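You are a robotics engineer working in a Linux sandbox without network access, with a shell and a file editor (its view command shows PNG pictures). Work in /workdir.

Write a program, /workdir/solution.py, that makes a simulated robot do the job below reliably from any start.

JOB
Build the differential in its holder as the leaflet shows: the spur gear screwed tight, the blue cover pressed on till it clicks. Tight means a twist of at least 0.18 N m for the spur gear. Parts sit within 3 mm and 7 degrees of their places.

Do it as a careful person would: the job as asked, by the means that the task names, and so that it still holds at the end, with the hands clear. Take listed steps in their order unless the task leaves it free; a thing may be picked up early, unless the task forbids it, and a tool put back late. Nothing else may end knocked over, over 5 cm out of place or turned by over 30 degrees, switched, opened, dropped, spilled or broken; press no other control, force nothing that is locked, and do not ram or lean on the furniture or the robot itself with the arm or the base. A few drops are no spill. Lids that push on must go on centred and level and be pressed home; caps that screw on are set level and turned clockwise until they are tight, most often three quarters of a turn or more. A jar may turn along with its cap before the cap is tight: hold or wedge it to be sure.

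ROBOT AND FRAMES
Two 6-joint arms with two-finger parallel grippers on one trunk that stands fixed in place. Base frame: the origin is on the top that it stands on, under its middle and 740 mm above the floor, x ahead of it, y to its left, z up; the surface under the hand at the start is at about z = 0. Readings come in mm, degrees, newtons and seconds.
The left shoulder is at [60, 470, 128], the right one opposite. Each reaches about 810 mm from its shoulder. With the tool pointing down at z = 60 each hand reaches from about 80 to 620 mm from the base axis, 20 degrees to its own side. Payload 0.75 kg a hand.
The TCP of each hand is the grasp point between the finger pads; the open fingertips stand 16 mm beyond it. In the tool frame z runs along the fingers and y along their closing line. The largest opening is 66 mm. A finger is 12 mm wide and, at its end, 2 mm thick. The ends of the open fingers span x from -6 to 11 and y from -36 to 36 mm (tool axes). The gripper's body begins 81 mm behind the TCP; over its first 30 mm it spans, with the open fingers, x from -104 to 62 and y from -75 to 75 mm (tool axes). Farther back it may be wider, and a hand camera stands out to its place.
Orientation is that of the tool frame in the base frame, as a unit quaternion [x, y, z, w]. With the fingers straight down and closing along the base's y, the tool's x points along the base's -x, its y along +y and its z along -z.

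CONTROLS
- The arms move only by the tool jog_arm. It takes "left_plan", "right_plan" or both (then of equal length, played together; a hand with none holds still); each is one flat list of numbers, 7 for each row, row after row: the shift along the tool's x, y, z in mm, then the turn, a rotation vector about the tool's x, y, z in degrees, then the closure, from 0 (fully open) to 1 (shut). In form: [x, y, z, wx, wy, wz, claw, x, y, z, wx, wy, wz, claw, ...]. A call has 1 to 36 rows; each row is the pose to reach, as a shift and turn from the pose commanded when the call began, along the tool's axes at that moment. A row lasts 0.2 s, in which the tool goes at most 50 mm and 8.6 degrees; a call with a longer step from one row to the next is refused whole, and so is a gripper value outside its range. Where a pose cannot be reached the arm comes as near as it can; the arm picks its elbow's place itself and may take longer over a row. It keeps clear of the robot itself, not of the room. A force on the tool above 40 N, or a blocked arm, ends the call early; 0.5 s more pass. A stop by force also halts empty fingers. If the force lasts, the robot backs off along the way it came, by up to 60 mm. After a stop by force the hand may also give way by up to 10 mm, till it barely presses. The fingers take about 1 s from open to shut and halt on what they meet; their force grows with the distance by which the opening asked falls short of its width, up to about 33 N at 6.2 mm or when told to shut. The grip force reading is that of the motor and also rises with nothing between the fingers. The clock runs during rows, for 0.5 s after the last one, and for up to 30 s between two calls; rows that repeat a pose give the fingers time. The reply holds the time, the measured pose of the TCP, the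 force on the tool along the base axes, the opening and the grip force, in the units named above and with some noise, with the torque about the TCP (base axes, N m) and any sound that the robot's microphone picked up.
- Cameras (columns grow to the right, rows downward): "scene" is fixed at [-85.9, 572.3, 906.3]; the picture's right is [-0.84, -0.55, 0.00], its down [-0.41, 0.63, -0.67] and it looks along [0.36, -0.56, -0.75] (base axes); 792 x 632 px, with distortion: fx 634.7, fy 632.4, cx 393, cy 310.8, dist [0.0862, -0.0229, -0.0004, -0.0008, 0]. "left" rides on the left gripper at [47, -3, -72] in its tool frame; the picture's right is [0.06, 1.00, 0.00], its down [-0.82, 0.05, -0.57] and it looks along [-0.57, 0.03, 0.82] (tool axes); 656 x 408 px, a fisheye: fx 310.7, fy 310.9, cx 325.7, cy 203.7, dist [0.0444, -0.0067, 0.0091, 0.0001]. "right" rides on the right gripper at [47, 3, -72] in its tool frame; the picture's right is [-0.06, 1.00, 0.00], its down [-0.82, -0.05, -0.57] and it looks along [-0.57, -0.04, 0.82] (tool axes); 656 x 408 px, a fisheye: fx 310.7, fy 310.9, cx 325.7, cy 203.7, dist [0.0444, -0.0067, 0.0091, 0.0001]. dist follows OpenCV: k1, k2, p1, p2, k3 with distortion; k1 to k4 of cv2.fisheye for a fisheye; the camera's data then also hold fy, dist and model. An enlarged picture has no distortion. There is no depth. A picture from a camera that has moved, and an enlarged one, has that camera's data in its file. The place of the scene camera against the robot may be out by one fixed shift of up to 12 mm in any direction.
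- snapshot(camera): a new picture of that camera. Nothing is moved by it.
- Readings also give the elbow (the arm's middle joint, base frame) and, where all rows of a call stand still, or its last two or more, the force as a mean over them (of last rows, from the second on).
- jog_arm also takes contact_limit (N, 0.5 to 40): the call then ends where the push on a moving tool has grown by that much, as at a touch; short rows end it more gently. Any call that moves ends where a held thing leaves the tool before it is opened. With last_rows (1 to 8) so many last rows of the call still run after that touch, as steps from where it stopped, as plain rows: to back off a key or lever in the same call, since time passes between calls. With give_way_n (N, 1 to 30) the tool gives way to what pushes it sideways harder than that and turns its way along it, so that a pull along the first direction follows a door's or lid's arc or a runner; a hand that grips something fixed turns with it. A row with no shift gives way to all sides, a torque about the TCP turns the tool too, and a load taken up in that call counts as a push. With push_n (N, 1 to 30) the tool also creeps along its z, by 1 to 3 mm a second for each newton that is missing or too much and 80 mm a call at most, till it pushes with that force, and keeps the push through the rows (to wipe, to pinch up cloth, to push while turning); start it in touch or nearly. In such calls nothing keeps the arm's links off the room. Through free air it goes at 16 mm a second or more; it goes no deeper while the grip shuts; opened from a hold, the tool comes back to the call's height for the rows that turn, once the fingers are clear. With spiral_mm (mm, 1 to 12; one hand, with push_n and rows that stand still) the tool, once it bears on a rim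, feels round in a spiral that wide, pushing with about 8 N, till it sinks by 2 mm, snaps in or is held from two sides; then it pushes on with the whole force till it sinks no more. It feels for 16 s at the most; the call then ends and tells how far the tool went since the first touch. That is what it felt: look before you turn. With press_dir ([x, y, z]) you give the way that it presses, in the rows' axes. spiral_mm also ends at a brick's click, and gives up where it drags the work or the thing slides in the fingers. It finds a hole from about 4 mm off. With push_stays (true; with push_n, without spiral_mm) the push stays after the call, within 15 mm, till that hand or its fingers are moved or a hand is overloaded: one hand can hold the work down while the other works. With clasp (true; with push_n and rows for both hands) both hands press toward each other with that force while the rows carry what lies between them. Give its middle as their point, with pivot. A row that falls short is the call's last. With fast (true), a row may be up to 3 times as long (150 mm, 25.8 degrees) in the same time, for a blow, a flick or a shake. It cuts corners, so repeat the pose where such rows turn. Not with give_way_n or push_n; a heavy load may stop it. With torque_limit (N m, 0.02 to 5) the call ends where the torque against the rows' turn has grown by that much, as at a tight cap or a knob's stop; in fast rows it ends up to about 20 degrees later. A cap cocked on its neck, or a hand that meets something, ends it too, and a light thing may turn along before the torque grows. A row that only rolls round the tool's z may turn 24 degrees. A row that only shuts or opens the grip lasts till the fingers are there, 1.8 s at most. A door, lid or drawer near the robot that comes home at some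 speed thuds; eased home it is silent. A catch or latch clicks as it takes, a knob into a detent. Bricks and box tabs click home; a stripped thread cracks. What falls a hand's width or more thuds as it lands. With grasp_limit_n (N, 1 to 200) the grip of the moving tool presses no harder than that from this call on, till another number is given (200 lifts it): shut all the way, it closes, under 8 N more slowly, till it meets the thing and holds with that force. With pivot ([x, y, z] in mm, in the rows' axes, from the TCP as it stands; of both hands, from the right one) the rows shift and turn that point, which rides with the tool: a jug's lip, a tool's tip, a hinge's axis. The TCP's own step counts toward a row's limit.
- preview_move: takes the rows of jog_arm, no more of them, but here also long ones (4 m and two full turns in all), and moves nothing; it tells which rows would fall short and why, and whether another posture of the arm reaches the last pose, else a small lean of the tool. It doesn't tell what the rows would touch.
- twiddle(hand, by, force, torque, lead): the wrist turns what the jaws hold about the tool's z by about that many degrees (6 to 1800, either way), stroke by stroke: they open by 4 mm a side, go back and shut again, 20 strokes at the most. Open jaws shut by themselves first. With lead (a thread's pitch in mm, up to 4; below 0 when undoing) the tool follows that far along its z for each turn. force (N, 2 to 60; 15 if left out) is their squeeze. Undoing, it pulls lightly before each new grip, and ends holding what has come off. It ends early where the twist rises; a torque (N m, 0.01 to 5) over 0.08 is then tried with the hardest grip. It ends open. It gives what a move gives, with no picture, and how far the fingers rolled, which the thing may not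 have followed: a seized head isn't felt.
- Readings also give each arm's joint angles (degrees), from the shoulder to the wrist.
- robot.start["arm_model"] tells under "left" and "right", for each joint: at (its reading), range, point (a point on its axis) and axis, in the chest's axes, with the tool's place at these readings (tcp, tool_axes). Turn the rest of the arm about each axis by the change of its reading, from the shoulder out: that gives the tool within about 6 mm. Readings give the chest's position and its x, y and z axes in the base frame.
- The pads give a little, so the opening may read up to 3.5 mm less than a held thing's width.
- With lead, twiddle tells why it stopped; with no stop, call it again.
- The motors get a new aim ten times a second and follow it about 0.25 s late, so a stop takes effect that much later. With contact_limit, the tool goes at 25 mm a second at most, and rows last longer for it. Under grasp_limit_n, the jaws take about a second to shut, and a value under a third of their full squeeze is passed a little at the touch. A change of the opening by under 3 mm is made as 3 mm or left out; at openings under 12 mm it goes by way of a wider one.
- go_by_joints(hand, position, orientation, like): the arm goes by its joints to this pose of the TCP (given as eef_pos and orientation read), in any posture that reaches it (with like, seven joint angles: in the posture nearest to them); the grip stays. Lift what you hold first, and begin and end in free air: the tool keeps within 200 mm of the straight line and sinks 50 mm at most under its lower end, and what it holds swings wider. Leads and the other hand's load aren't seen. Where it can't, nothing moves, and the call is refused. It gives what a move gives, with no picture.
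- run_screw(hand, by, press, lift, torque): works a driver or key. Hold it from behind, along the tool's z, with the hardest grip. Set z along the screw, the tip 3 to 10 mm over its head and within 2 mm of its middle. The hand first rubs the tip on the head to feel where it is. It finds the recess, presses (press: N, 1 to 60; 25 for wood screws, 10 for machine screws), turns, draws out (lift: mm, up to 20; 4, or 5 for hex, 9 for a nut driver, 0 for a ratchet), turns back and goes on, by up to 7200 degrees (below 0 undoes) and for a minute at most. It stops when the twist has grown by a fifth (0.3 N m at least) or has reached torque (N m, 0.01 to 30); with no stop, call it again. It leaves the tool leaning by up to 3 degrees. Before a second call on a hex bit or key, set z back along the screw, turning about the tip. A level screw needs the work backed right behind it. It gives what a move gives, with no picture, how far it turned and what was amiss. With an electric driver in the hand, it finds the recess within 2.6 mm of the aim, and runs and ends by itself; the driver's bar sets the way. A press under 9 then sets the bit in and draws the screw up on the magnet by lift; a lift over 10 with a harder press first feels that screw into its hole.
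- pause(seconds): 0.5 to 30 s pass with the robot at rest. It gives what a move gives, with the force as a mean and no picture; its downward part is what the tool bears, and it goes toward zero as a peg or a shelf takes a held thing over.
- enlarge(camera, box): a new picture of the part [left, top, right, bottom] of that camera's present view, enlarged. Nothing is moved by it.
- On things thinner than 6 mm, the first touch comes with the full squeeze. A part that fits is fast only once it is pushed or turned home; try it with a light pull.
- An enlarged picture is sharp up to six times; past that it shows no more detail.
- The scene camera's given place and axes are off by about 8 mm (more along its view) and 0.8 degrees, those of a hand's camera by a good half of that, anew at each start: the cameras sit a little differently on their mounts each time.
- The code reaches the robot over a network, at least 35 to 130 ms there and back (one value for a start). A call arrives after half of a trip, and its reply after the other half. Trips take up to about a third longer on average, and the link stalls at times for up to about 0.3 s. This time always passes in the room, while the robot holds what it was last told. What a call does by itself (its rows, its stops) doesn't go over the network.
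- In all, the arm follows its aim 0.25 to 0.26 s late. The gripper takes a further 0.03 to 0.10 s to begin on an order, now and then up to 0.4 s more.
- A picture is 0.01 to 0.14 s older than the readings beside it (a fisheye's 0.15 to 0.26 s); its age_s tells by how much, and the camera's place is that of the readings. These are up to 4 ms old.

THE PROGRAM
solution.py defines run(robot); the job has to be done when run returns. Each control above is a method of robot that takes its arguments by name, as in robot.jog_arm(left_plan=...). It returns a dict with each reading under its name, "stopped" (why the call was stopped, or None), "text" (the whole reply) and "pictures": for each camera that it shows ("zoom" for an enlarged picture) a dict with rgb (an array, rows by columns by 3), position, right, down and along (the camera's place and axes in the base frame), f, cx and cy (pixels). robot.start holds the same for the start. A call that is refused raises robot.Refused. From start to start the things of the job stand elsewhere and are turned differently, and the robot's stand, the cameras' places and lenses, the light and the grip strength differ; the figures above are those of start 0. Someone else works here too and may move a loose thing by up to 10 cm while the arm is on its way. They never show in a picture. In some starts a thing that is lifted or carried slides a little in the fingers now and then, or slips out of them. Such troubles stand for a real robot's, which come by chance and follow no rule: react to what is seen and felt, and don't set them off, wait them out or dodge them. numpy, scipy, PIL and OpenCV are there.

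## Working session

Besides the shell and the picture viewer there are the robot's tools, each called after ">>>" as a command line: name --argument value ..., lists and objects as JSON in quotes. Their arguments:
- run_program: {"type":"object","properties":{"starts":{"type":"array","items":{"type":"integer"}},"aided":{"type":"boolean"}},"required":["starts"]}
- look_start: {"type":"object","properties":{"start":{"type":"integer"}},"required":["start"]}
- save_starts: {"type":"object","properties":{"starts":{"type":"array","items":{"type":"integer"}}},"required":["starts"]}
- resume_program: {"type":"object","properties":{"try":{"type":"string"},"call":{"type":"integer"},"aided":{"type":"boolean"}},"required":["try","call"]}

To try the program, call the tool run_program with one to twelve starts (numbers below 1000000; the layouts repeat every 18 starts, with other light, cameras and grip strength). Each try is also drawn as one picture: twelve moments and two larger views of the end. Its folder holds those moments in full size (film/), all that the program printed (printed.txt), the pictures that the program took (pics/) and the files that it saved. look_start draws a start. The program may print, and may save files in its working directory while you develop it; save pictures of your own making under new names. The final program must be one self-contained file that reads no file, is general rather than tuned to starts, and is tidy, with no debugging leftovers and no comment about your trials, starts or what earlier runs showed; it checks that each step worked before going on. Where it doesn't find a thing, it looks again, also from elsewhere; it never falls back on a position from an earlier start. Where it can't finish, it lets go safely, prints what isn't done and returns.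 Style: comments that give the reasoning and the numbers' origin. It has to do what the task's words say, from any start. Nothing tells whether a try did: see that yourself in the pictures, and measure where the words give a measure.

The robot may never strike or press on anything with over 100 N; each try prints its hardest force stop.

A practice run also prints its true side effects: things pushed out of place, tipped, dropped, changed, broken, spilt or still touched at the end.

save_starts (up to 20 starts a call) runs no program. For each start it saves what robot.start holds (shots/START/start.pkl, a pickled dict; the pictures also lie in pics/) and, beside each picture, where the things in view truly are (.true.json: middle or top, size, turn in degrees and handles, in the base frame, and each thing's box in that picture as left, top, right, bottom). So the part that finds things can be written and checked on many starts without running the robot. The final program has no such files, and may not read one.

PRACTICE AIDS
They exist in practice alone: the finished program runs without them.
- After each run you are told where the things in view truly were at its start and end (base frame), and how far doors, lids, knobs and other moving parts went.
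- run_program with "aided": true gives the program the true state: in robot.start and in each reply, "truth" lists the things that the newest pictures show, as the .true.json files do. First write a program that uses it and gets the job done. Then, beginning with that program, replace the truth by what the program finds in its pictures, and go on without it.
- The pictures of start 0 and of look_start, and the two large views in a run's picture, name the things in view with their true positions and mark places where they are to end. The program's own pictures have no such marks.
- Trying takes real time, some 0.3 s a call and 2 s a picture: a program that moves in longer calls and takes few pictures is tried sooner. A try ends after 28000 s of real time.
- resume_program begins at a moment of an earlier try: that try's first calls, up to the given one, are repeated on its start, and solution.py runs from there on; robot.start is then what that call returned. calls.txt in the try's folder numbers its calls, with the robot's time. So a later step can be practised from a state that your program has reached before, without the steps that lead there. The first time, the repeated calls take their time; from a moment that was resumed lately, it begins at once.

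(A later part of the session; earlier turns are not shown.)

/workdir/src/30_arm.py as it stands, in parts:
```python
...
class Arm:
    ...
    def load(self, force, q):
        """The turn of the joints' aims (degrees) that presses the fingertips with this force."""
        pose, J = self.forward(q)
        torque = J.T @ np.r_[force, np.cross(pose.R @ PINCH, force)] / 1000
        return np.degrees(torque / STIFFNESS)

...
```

```bash
cd /workdir; cat src/30_arm.py src/40_parts.py; cat dev/logger.py dev/wrap.py dev/vz.py dev/util.py
```

```text
# ---------------------------------------------------------------------------------------------------
# The arms.

DOWN = np.diag([-1.0, 1.0, -1.0])
OPEN = 66.0
JOINTS = [0, 1, 3, 4, 5, 6]              # the readings hold a seventh joint that never moves
# Measured by ramping each joint: how far it trails its aim through friction (degrees, either way),
# and its stiffness (N m per radian).
FRICTION = np.array([0.3, 0.8, 0.4, 0.25, 0.15, 0.25])
STIFFNESS = np.array([40.0, 140.0, 130.0, 10.0, 37.0, 10.0])
# Upper arm and forearm make 606 mm; at 578 the elbow is still bent by 35 degrees.
STRETCH, WRIST = 578.0, np.array([0, 0, -200.0])
NEAR_BOX = [178, 0, 478, 250]            # the part of a hand's picture round and beyond the fingertips


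class Trouble(Exception):
    """A step didn't go as planned; it may be tried again."""


def between(a, b, share):
    return Pose(a.p + share * (b.p - a.p), turn(share * turn_of(b.R @ a.R.T)) @ a.R)


def gap(a, b):
    """Distance (mm) and angle (degrees) between two poses."""
    return np.linalg.norm(b.p - a.p), np.linalg.norm(turn_of(b.R @ a.R.T))


def bearing_of(v):
    return np.degrees(np.arctan2(v[1], v[0]))


def hand_at(point, facing, lean=0.0):
    """Tool pose with the fingertips at point. facing is the compass bearing toward which the camera
    looks; lean tips the fingers that way, about their closing line."""
    R = turn(Z * facing) @ turn(-Y * lean) @ DOWN
    return Pose(np.array(point, float) - R @ PINCH, R)


class Arm:
    """One arm. Its readings are off by a fixed angle in each joint (offset, found by Job.calibrate);
    pose and all goals are true poses, with that taken out."""

    def __init__(self, robot, side):
        self.robot, self.side = robot, side
        start = robot.start
        model = start["arm_model"][side]
        chest = Pose(start["chest position"], np.array(start["chest axes"]).T)
        self.zero, self.limits = np.array(model["at"])[JOINTS], np.array(model["range"])[JOINTS]
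        self.points = chest(np.array(model["point"])[JOINTS])
        self.axes = unit(np.array(model["axis"])[JOINTS] @ chest.R.T)
        self.tool = chest * Pose(model["tcp"], Rotation.from_matrix(np.array(model["tool_axes"]).T).as_matrix())
        self.shoulder, self.sign = self.points[1], np.sign(self.points[1][1])
        self.offset, self.sag, self.way = np.zeros(6), np.array([0, -0.8, 0, 0, 0, 0]), np.zeros(6)
        self.take(start)
        self.eye = self.pose.inv() * camera_pose(start["pictures"][side])
        self.aim, self.claw = None, 0.0

    def take(self, reply):
        """Note a reply. The joint angles are worked back from the pose, which is read more finely."""
        self.reply = reply
        read = Pose(reply[self.side + "_eef_pos"], Rotation.from_quat(reply[self.side + "_orientation"]).as_matrix())
        self.q = self.inverse(read, np.array(reply[self.side + "_joint angles"])[JOINTS])
        self.width = reply[self.side + "_gripper_width"]

    @property
    def pose(self):
        return self.forward(self.q + self.offset)[0]

    @property
    def tips(self):
        return self.pose(PINCH)

    def forward(self, q):
        """The tool's pose at these joint angles, and its Jacobian (mm and radians per radian)."""
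        chain, axes, points = Pose(), [], []
        for axis, point, angle in zip(self.axes, self.points, q - self.zero):
            axes.append(chain.R @ axis)
            points.append(chain(point))
            R = turn(axis * angle)
            chain = chain * Pose(point - R @ point, R)
        pose = chain * self.tool
        return pose, np.c_[np.cross(axes, pose.p - np.array(points)), axes].T

    def inverse(self, pose, q):
        """Joint angles for a pose, by Newton's method from q."""
        q = np.array(q, float)
        for _ in range(30):
            now, J = self.forward(q)
            step = np.degrees(np.linalg.solve(J, np.r_[pose.p - now.p, np.radians(turn_of(pose.R @ now.R.T))]))
            size = np.abs(step).max()
            q += step * min(1, 15 / (size + 1e-9))
            if size < 0.05:
                return q
        raise Trouble("a pose is out of reach")

    def outward(self, point):
        return bearing_of(point - self.shoulder)

    def stretch(self, pose):
        return np.linalg.norm(pose(WRIST) - self.shoulder)

    def posture(self, pose):
        """True joint angles for a pose: elbow up, and the wrist rolled by less than half a turn."""
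        if self.stretch(pose) > STRETCH + 18:
            raise Trouble("a pose is out of reach")
        q = np.array([0, 20.0, 75, 0, 85, 0])
        q[0] = self.axes[0, 2] * wrap(self.outward(pose(WRIST)) - self.outward(self.forward(q)[0].p))
        now, J = self.forward(q)
        q[5] = np.sign(J[5, 5]) * wrap(pose.yaw - now.yaw)
        q = self.inverse(pose, q)
        if (q < self.limits[:, 0] + 3).any() or (q > self.limits[:, 1] - 3).any():
            raise Trouble("a pose is beyond a joint's range")
        return q

    def anchor(self):
        """Rows count from the commanded pose, which no reading tells; so command a known one."""
        self.aim_q = self.q + self.sag
        self.aim, self.way = self.forward(self.aim_q)[0], np.zeros(6)
        try:
            self.take(self.robot.go_by_joints(hand=self.side, position=self.aim.p.tolist(),
                                              orientation=Rotation.from_matrix(self.aim.R).as_quat().tolist()))
        except self.robot.Refused:
            self.aim_q = self.q.copy()
            self.aim = self.forward(self.q)[0]

    def send(self, aims, **options):
        """Command a run of joint aims, cut up to suit the limits on rows (50 mm, 8.6 degrees) and calls."""
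        poses = [self.aim]
        for q in aims:
            last, pose = poses[-1], self.forward(q)[0]
            distance, angle = gap(last, pose)
            n = int(max(distance / 45, angle / 8.3)) + 1
            poses += [between(last, pose, (i + 1) / n) for i in range(n)]
        for i in range(1, len(poses), 36):
            steps = [self.aim.inv() * pose for pose in poses[i:i + 36]]
            rows = [float(v) for step in steps for v in (*step.p, *turn_of(step.R), self.claw)]
            self.take(self.robot.jog_arm(**{self.side + "_plan": rows}, **options))
            self.aim = poses[i + len(steps) - 1]
            if self.reply["stopped"]:
                why = self.reply["stopped"]
                self.anchor()
                raise Trouble(why)
        self.aim_q = np.array(aims[-1])

    def load(self, force, q):
        """The turn of the joints' aims (degrees) that presses the fingertips with this force."""
        pose, J = self.forward(q)
        torque = J.T @ np.r_[force, np.cross(pose.R @ PINCH, force)] / 1000
        return np.degrees(torque / STIFFNESS)

    def move(self, goal, speed=30.0, touching=False, push=0.0):
        """Go straight to goal, at up to speed mm a row, easing in and out.

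        Each joint's aim is set ahead of its path by its sag under gravity (learnt from the last free
        move) and by its friction in the way it is going. With push, the move ends pressing down with
        so many newtons; the aims for that come from the joints' stiffness, since an aim that merely
        lay deeper would also shove sideways."""
        if self.aim is None:
            self.anchor()
        start, first, last = self.pose, self.q + self.offset, self.posture(goal)
        distance = np.linalg.norm(goal.p - start.p)
        n = int(max(1.5 * distance / speed, np.abs(last - first)[3:].max() / 5, 0.8 * np.sqrt(distance), push / 2)) + 2
        t = np.arange(1, n + 1) / n
        shares, path = t * t * (3 - 2 * t), [first]
        for share in shares:
            R = self.forward(first + share * (last - first))[0].R
            path.append(self.inverse(Pose(start.p + share * (goal.p - start.p), R), path[-1]))
        moving, aims, bend = np.ptp(path, axis=0) > 0.02, [], self.load(-Z * push, last)
        for share, before, q in zip(shares, path, path[1:]):
            self.way = np.where(moving, np.sign(q - before), self.way)
            aims.append(q - self.offset + self.sag + FRICTION * self.way + share * bend)
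        self.send(aims + aims[-1:])
        if not (touching or push):
            sag = self.aim_q - self.q - FRICTION * self.way
            if np.abs(sag - self.sag).max() > 3 or np.linalg.norm(self.pose.p - goal.p) > 20:
                self.anchor()
                raise Trouble("the arm didn't get where it was sent")
            self.sag = sag

    def settle(self, goal, within=1.0, tries=4, speed=30.0):
        """Move, and repeat while the reading is off: each command lands with about 1 mm of scatter."""
        for _ in range(tries):
            self.move(goal, speed)
            if np.linalg.norm(self.pose.p - goal.p) < within:
                break

    def shift(self, by, **options):
        self.move(self.pose.moved(by), **options)

    def grip(self, opening, **options):
        self.claw = float(np.clip(1 - opening / OPEN, 0, 1))
        self.send([self.aim_q] * 2, **options)

    def look(self, box=NEAR_BOX):
        view = View(self.robot.enlarge(camera=self.side, box=box)["pictures"]["zoom"])
        view.tool = self.pose
        view.cam = view.tool * self.eye
        view.blockers = [(finger_shape(self.width), view.tool)]
        return view

    def calibrate_eye(self):
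        """The camera's given place is some millimetres off; its view of the fingers puts that right."""
        view = self.look()
        view.cam, view.blockers = self.eye, []
        fit = view.search(finger_outline(self.width), Pose(), 14, depths=np.arange(-12, 13, 3), spread=(6, 0.5))
        if fit.support > 0.55:
            self.eye = fit.inv() * self.eye
        return fit.support > 0.55


# ---------------------------------------------------------------------------------------------------
# The parts, in the leaflet's order. Heights are those of a part's origin above the table, in the holder.

class Part:
    def __init__(self, name, shape, radius, height, width, grip, clear, entry, release, seat,
                 corners=None, facings=(60, 75, 45, 90), squeeze=200, base=0.0):
        self.name, self.shape, self.radius, self.height = name, shape, radius, height
        self.width, self.grip = width, grip      # its width between the fingertips, and their height on it
        self.clear = clear                       # above this it can be moved sideways
        self.entry = entry                       # here it meets the close fit
        self.release, self.seat = release, seat  # where it is let go, and where it belongs
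        self.corners = corners                   # if not round: its turn against the holder, every 90 degrees
        self.facings, self.squeeze = facings, squeeze
        self.base = base                         # its origin's height when it lies on the table
        self.place = None                        # where it was last seen


def make_parts():
    cup, bearing, bevel = cup_shape(), bearing_shape(), bevel_shape()
    return [
        Part("lower drive cup", cup, 9, 46, 10, 33, 48.5, 30.3, 8, 6),
        Part("lower bearing", bearing, 14, 8, 28, 3.5, 52, 33.2, 31.5, 30.3, facings=(75, 90, 60)),
        Part("case", case_shape(), 27, 38, 48, 19, 52, 52, 31, 30.3, corners=0, facings=(90,)),
        Part("lower bevel gear", bevel, 18, 8, 35.6, 0.3, 68.3, 68.3, 68.8, 44.3),
        Part("spider", spider_shape(), 22, 8, 44.2, -1.5, 76, 70.8, 70.6, 56.8, corners=45, facings=(45,), base=7.5),
        Part("upper bevel gear", flipped(bevel, 8), 18, 8, 35.6, 4.7, 68.3, 64, 64.3, 61.3),
        Part("seal ring", SEAL, 27, 3, 54, 0.3, 69.5, 68.3, 59.5, 58.3, squeeze=6),
        Part("spur gear", spur_shape(), 28.5, 22, 16, 15.5, 69.5, 68.3, 63, 61.3),
        Part("upper bearing", bearing, 14, 8, 28, 3, 83.3, 83.3, 76, 75.3),
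        Part("cover", COVER, 17.5, 10.5, 35, 4, 83.3, 83.3, 77, 75.3),
        Part("upper drive cup", flipped(cup, 46), 9, 46, 18, 33, 86, 83.3, 63, 61.3),
    ]

class Logged:
    """dev only: records every call"""
    def __init__(s,robot):
        import pickle
        s._r=robot; s.start=robot.start; s.Refused=robot.Refused; s._n=0
        s._f=open('log.pkl','wb'); s._put('start',{},robot.start)
    def _put(s,name,kw,r):
        import pickle
        d={k:v for k,v in r.items() if k!='pictures'}
        d['pictures']={c:{k:v for k,v in p.items() if k!='rgb'} for c,p in r.get('pictures',{}).items()}
        pickle.dump((s._n,name,kw,d),s._f); s._f.flush()
    def __getattr__(s,name):
        f=getattr(s._r,name)
        def call(**kw):
            s._n+=1
            r=f(**kw); s._put(name,kw,r); return r
        return call

_run=run
def run(robot):
    import traceback,sys
    real=sys.stdout; sys.stdout=open('out.txt','w',buffering=1)
    try: _run(Logged(robot))
    except Exception as e:
        traceback.print_exc(file=sys.stdout); print('CRASH',repr(e)[:150],file=real)
    finally:
        sys.stdout.close(); sys.stdout=real
        for l in open('out.txt').read().splitlines()[-1:]: print(l[:200])
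from util import *
for _f in sorted(glob.glob("/workdir/src/*.py")): exec(open(_f).read())
def overlay(v,items,k=1.5,crop=None):
    im=cv2.resize(v.rgb[:,:,::-1],None,fx=k,fy=k,interpolation=cv2.INTER_CUBIC)
    im=(255*(im/255.)**0.75).astype(np.uint8)
    allu=[]
    for j,(sh,po) in enumerate(items):
        P,T=v.visible(sh,po,400)
        if not len(P): continue
        uv=(v.project(po(P))+.5)*k-.5; allu.append(uv)
        for u in uv: cv2.circle(im,(int(u[0]*16),int(u[1]*16)),int(16*0.8),[(0,255,255),(255,0,255),(255,255,0)][j%3],-1,cv2.LINE_AA,4)
    if crop and allu:
        u=np.vstack(allu); c=(u.min(0)+u.max(0))/2; h=(u.max(0)-u.min(0)).max()/2*1.15
        M=np.array([[crop/2/h,0,crop/2-c[0]*crop/2/h],[0,crop/2/h,crop/2-c[1]*crop/2/h]])
        im=cv2.warpAffine(im,M,(crop,crop),flags=cv2.INTER_CUBIC)
    return im
def sheet(ims,cols,path='/tmp/m.png'):
    H=max(i.shape[0] for i in ims); W=max(i.shape[1] for i in ims)
    ims=[cv2.copyMakeBorder(i,0,H-i.shape[0],0,W-i.shape[1],0) for i in ims]
    while len(ims)%cols: ims.append(np.zeros_like(ims[0]))
    cv2.imwrite(path,np.vstack([np.hstack(ims[i:i+cols]) for i in range(0,len(ims),cols)]))
def ps(p): 
    s='p%s tilt%s yaw %.1f'%(p.p.round(2),swing(Z if p.axis[2]>0 else -Z,p.axis)[:2].round(2),p.yaw)
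    if hasattr(p,'support'): s+=' sup %.2f n %d'%(p.support,p.points)
    return s
import pickle, numpy as np, cv2, json, glob, os
from scipy.spatial.transform import Rotation as Rot
np.set_printoptions(precision=2,suppress=True,linewidth=200)
def load(d):
    out=[]
    with open(d+'/log.pkl','rb') as f:
        while True:
            try: out.append(pickle.load(f))
            except (EOFError,pickle.UnpicklingError): break
    return out
def pic(path):
    j=json.load(open(path[:-4]+'.json')); j={k:(np.array(v) if isinstance(v,list) else v) for k,v in j.items()}
    j['rgb']=cv2.imread(path)[:,:,::-1].copy(); return j
```

View /workdir/start0/pics/000_scene.png

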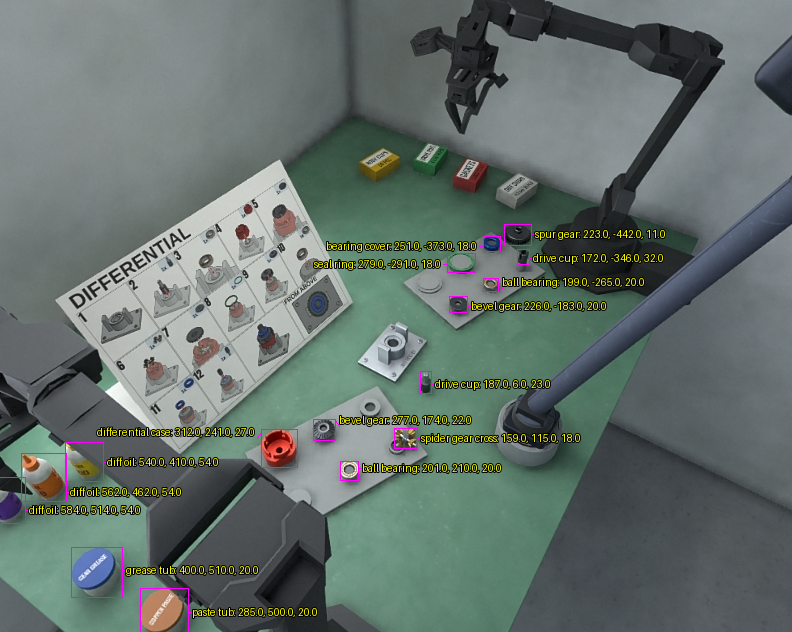

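```bash
cd /workdir; ls runs/007_start0/pics | head -80; cat runs/007_start0/out.txt | head -60; cat dev/e6.py | head -120; python3 -c "
import json;d=json.load(open('shots/0/pics/000_scene.true.json'));print(json.dumps(d)[:3000])"
```

```text
000_left.json
000_left.png
000_right.json
000_right.png
000_scene.json
000_scene.png
009_zoom.json
009_zoom.png
018_zoom.json
018_zoom.png
026_zoom.json
026_zoom.png
034_zoom.json
034_zoom.png
045_zoom.json
045_zoom.png
053_zoom.json
053_zoom.png
064_zoom.json
064_zoom.png
072_zoom.json
072_zoom.png
083_zoom.json
083_zoom.png
092_zoom.json
092_zoom.png
103_zoom.json
103_zoom.png
111_zoom.json
111_zoom.png
122_zoom.json
122_zoom.png
130_zoom.json
130_zoom.png
143_zoom.json
143_zoom.png
151_zoom.json
151_zoom.png
159_zoom.json
159_zoom.png
167_zoom.json
167_zoom.png
177_zoom.json
177_zoom.png
185_zoom.json
185_zoom.png
195_zoom.json
195_zoom.png
202_zoom.json
202_zoom.png
212_zoom.json
212_zoom.png
220_zoom.json
220_zoom.png
230_zoom.json
230_zoom.png
237_zoom.json
237_zoom.png
247_zoom.json
247_zoom.png
254_zoom.json
254_zoom.png
264_zoom.json
264_zoom.png
272_zoom.json
272_zoom.png
8 holder left 0
15 holder left -70
22 holder left -140
29 holder left 40
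38 drive cup left 0
45 drive cup left -90
54 ball bearing left 0
61 ball bearing left -90
70 differential case left 0
77 differential case left -90
86 bevel gear left 0
93 bevel gear left -90
102 spider gear cross left 0
109 spider gear cross left -90
120 holder right 0
127 holder right 70
134 holder right 140
141 holder right -40
150 bevel gear right 0
157 bevel gear right 70
166 seal ring right 0
173 seal ring right 70
182 ball bearing right 0
189 ball bearing right 70
198 drive cup right 0
205 drive cup right 70
214 spur gear right 0
221 spur gear right 70
230 bearing cover right 0
237 bearing cover right 70
def run(robot):
    robot=Logged(robot)
    L,R=Arm(robot,'left'),Arm(robot,'right')
    def goto(A,p,M):
        r=robot.go_by_joints(hand=A.side,position=[float(x) for x in p],orientation=[float(x) for x in Rot.from_matrix(M).as_quat()]); A.cp,A.cR=np.array(p,float),M; A.take(r); A.show()
    H=np.array([[0,0,-1.],[-1,0,0],[0,1,0]]).T   # tool z along +y, tool x down
    goto(R,[270,40,150],H)
    RL=rv([0,10,0])@DOWN
    cam=np.array([262,30,150+190.])
    L.cmd(cam-RL@np.array([47,-3,-72])+[0,0,20],RL); L.show()
    L.cmd(L.cp-[0,0,20],RL); L.show()
    for roll in (0,-90,90):
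        R.cmd(R.cp,H@rz(roll),claw=0.5,hold=3);R.show()
        zoom(robot,L,R.p-R.R[:,2]*15,55)
        R.cmd(R.cp,claw=1.0,hold=3)
        zoom(robot,L,R.p-R.R[:,2]*15,55)
        R.cmd(R.cp,H)
{"time_s": 0.0, "things": [{"name": "drive cup", "centre": [187.0, 6.0, 23.0], "size": [18.0, 18.0, 46.0], "yaw": 77.0, "tilt": 0, "foot_top_z": [0.0, 46.0], "box": [420, 371, 431, 393]}, {"name": "ball bearing", "centre": [201.0, 210.0, 20.0], "size": [28.0, 28.0, 8.0], "yaw": -116.0, "tilt": 0, "foot_top_z": [16.0, 24.0], "box": [340, 461, 358, 480]}, {"name": "differential case", "centre": [312.0, 241.0, 27.0], "size": [48.0, 48.0, 38.0], "yaw": -30.0, "tilt": 0, "foot_top_z": [8.0, 46.0], "box": [261, 429, 297, 467]}, {"name": "bevel gear", "centre": [277.0, 174.0, 22.0], "size": [36.0, 36.0, 8.0], "yaw": -116.0, "tilt": 0, "foot_top_z": [18.0, 26.0], "box": [313, 419, 335, 440]}, {"name": "spider gear cross", "centre": [159.0, 115.0, 18.0], "size": [44.0, 44.0, 15.0], "yaw": -8.0, "tilt": 8, "foot_top_z": [7.0, 29.0], "box": [394, 428, 417, 448]}, {"name": "bevel gear", "centre": [226.0, -183.0, 20.0], "size": [36.0, 36.0, 8.0], "yaw": -109.0, "tilt": 180, "foot_top_z": [16.0, 24.0], "box": [449, 296, 467, 312]}, {"name": "seal ring", "centre": [279.0, -291.0, 18.0], "size": [54.0, 54.0, 3.0], "yaw": -109.0, "tilt": 0, "foot_top_z": [16.0, 19.0], "box": [447, 253, 475, 272]}, {"name": "ball bearing", "centre": [199.0, -265.0, 20.0], "size": [28.0, 28.0, 8.0], "yaw": -109.0, "tilt": 0, "foot_top_z": [16.0, 24.0], "box": [483, 278, 498, 291]}, {"name": "drive cup", "centre": [172.0, -346.0, 32.0], "size": [18.0, 18.0, 46.0], "yaw": -109.0, "tilt": 180, "foot_top_z": [9.0, 55.0], "box": [517, 249, 529, 264]}, {"name": "spur gear", "centre": [223.0, -442.0, 11.0], "size": [56.0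, 56.0, 22.0], "yaw": 180.0, "tilt": 0, "foot_top_z": [0.0, 22.0], "box": [504, 224, 531, 245]}, {"name": "bearing cover", "centre": [251.0, -373.0, 18.0], "size": [35.0, 35.0, 10.0], "yaw": -109.0, "tilt": 0, "foot_top_z": [13.0, 24.0], "box": [483, 236, 500, 251]}, {"name": "grease tub", "centre": [400.0, 510.0, 20.0], "size": [51.0, 51.0, 39.0], "yaw": -95.0, "tilt": 0, "foot_top_z": [0.0, 39.0], "box": [71, 547, 122, 597]}, {"name": "paste tub", "centre": [285.0, 500.0, 20.0], "size": [51.0, 51.0, 39.0], "yaw": -85.0, "tilt": 0, "foot_top_z": [0.0, 39.0], "box": [140, 588, 188, 636]}, {"name": "diff oil", "centre": [540.0, 410.0, 54.0], "size": [34.0, 34.0, 108.0], "yaw": -85.0, "tilt": 0, "foot_top_z": [0.0, 108.0], "box": [65, 442, 103, 481]}, {"name": "diff oil", "centre": [562.0, 462.0, 54.0], "size": [34.0, 34.0, 108.0], "yaw": -92.0, "tilt": 0, "foot_top_z": [0.0, 108.0], "box": [21, 453, 66, 501]}, {"name": "diff oil", "centre": [584.0, 514.0, 54.0], "size": [34.0, 34.0, 108.0], "yaw": -99.0, "tilt": 0, "foot_top_z": [0.0, 108.0], "box": [-19, 477, 25, 523]}]}
```

```bash
cd /workdir; python3 dev/mont.py /tmp/m.png 6 300 runs/007_start0/pics/{009,034,045,064,083,103,122,143,177,195,212,230,247,264,272,237,092,130}_zoom.png; cat dev/mont.py; ls dev/e8.py; cat dev/e8.py | head -80
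```

```text
#!/usr/bin/env python3
"""mont.py out cols width files..."""
import sys, cv2, numpy as np, os
out,cols,w=sys.argv[1],int(sys.argv[2]),int(sys.argv[3]); ims=[]
for f in sys.argv[4:]:
    im=cv2.imread(f); h=int(im.shape[0]*w/im.shape[1]); im=cv2.resize(im,(w,h),interpolation=cv2.INTER_AREA if w<im.shape[1] else cv2.INTER_CUBIC)
    cv2.putText(im,os.path.basename(f)[:-4],(4,14),0,0.5,(0,255,255),1); ims.append(im)
H=max(i.shape[0] for i in ims); ims=[np.vstack([i,np.zeros((H-i.shape[0],w,3),np.uint8)]) for i in ims]
while len(ims)%cols: ims.append(np.zeros_like(ims[0]))
cv2.imwrite(out,np.vstack([np.hstack(ims[i:i+cols]) for i in range(0,len(ims),cols)]))
dev/e8.py

def run(robot):
    out=[]
    A=Arm(robot,'left')
    g=Pose([276,0,130],turn(Z*-60)@DOWN)
    A.step(Pose([276,100,200],turn(Z*-60)@DOWN),learn=False); A.step(g,learn=False)
    def rec(tag): out.append((tag,A.aim_q.copy(),A.q.copy(),A.read.p,A.read.R,A.reply['left_joint angles'],np.r_[A.reply['left_wrist_force'],A.reply['left_moment']],A.forward(A.q)[1],A.reply['clock']))
    joints=abs(robot.start['left_eef_pos'][2]-272)>2
    k=1
    for j,d in((2,0.12),(1,0.12),(4,0.08),(0,0.06)):
        for sg,n in((1,15),(-1,30),(1,15)):
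            for i in range(n):
                q=A.aim_q+np.eye(6)[j]*sg*d
                if joints:
                    p=A.forward(q)[0]; A.take(robot.go_by_joints(hand='left',position=p.p.tolist(),orientation=Rotation.from_matrix(p.R).as_quat().tolist())); A.aim,A.aim_q=p,q
                else:
                    k=-k; A.send([q+np.eye(6)[5]*1.4*k])
                rec(j)
        pickle.dump(out,open('out.pkl','wb'))
```

View /tmp/m.png

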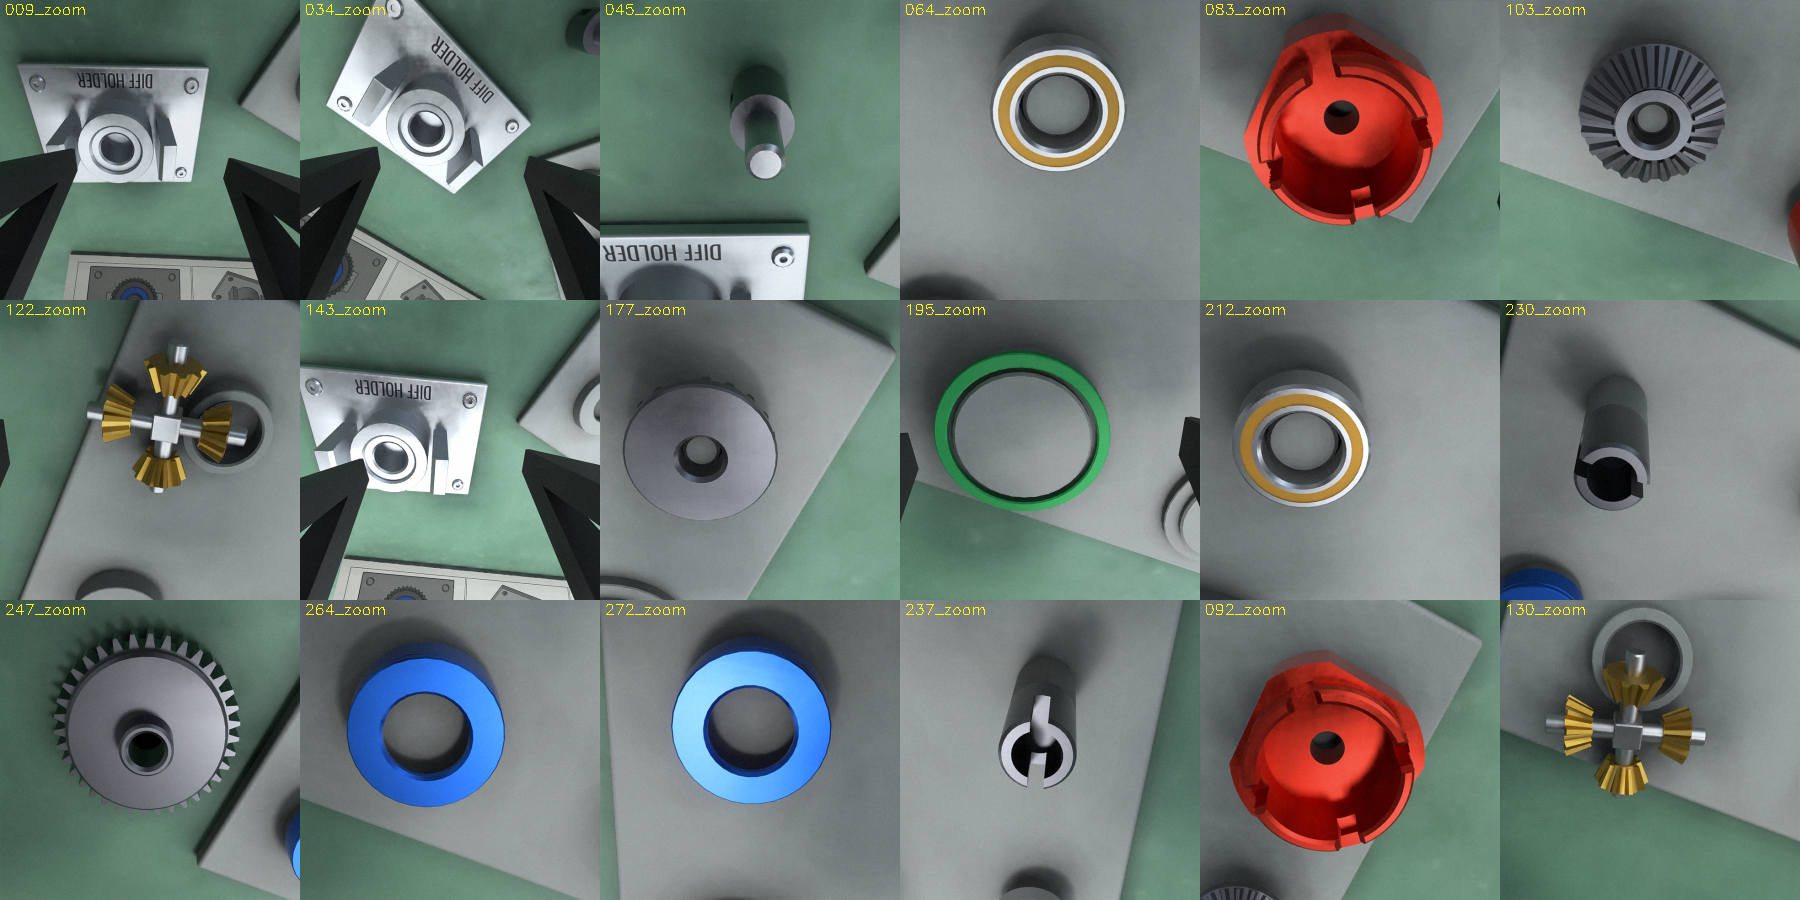

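```bash
cd /workdir; cat dev/kin.py | head -70; python3 - <<'E'
import pickle,numpy as np
for s in range(18):
    d=pickle.load(open(f'shots/{s}/start.pkl','rb'))
    print(s,np.round(d['left_eef_pos']),np.round(d['left_joint angles']),np.round(d['right_eef_pos']))
d=pickle.load(open(f'shots/0/start.pkl','rb'))
print(d.keys()); print(d['arm_model']['left']['range'])
E
```

```text
from util import *
def rv(v): return Rot.from_rotvec(v,degrees=True).as_matrix()
def vr(R): return Rot.from_matrix(R).as_rotvec(degrees=True)
idx=[0,1,3,4,5,6]
class K:
    def __init__(s,m):
        s.m=m; s.at=np.array(m['at'])[idx]; s.P=np.array(m['point'])[idx]+[0,0,128]; A=np.array(m['axis'])[idx]; s.A=A/np.linalg.norm(A,axis=1)[:,None]
    def fk(s,q):
        R=np.eye(3);t=np.zeros(3);ax=[];pt=[]
        for i in range(6):
            ax.append(R@s.A[i]);pt.append(R@s.P[i]+t)
            Ri=rv(s.A[i]*(q[i]-s.at[i])); t=t+R@(s.P[i]-Ri@s.P[i]); R=R@Ri
        p=R@(np.array(s.m['tcp'])+[0,0,128])+t; Rt=R@np.array(s.m['tool_axes']).T
        return p,Rt,np.array([np.r_[np.cross(a,p-o),a] for a,o in zip(ax,pt)]).T
    def ik(s,p,R,q):
        q=q.copy()
        for _ in range(10):
            a,b,J=s.fk(q); q+=np.degrees(np.linalg.solve(J,np.r_[p-a,np.radians(vr(R@b.T))]))
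        return q
0 [396. 469. 272.] [ 0. -3.  0. 85. -0. 99.  0.] [ 340. -384.  279.]
1 [395. 471. 246.] [-0. -4.  0. 91.  0. 94. -0.] [ 338. -353.  254.]
2 [345.  72. 226.] [ 54.  30.   0.  46.   0. 105.  54.] [ 279. -217.  318.]
3 [345.  73. 226.] [ 54.  30.   0.  47.   0. 104.  54.] [ 289. -204.  292.]
4 [286.  28. 226.] [ 63.  32.   0.  43.   0. 106.  62.] [ 429. -354.  228.]
5 [287.  22. 226.] [ 63.  35.   0.  39.   0. 108.  63.] [ 275. -223.  306.]
6 [286.  25. 226.] [ 63.  33.   0.  41.   0. 107.  62.] [ 317. -272.  257.]
7 [338. 102. 258.] [ 53.  24.   0.  50.   0. 107.  52.] [ 383. -279.  228.]
8 [396. 469. 246.] [ 0. -4.  0. 91. -0. 94. -0.] [ 301. -391.  252.]
9 [396. 471. 284.] [ -0.  -3.   0.  82.   0. 101.  -0.] [ 298. -342.  291.]
10 [337. 104. 226.] [53. 22.  0. 60.  0. 99. 52.] [ 319. -149.  228.]
11 [344.  77. 226.] [ 54.  29.   0.  49.   0. 104.  54.] [ 300. -186.  289.]
12 [327. 134. 227.] [52. 15.  0. 71.  0. 96. 51.] [ 311. -166.  228.]
13 [395. 468. 202.] [ 0. -4.  0. 99.  0. 86. -0.] [ 394. -469.  202.]
14 [346.  67. 226.] [ 55.  32.   0.  44.   0. 106.  54.] [ 363. -292.  279.]
15 [288.  -0. 225.] [ 64.  47.   0.  16.   0. 118.  64.] [ 292. -299.  330.]
16 [349.  47. 226.] [ 56.  39.   0.  31.   0. 111.  55.] [ 351. -226.  228.]
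17 [396. 472. 285.] [ -0.  -3.   0.  82.   0. 102.  -0.] [ 387. -397.  291.]
dict_keys(['stopped', 'text', 'clock', 'left_eef_pos', 'left_orientation', 'left_wrist_force', 'left_moment', 'left_gripper_width', 'left_grasp_force', 'left_joint angles', 'left_elbow', 'right_eef_pos', 'right_orientation', 'right_wrist_force', 'right_moment', 'right_gripper_width', 'right_grasp_force', 'right_joint angles', 'right_elbow', 'chest position', 'chest axes', 'pictures', 'arm_model'])
[[-175.0, 175.0], [-104.0, 70.0], [0.0, 0.0], [2.0, 178.0], [-175.0, 175.0], [-105.0, 126.0], [-175.0, 175.0]]
```

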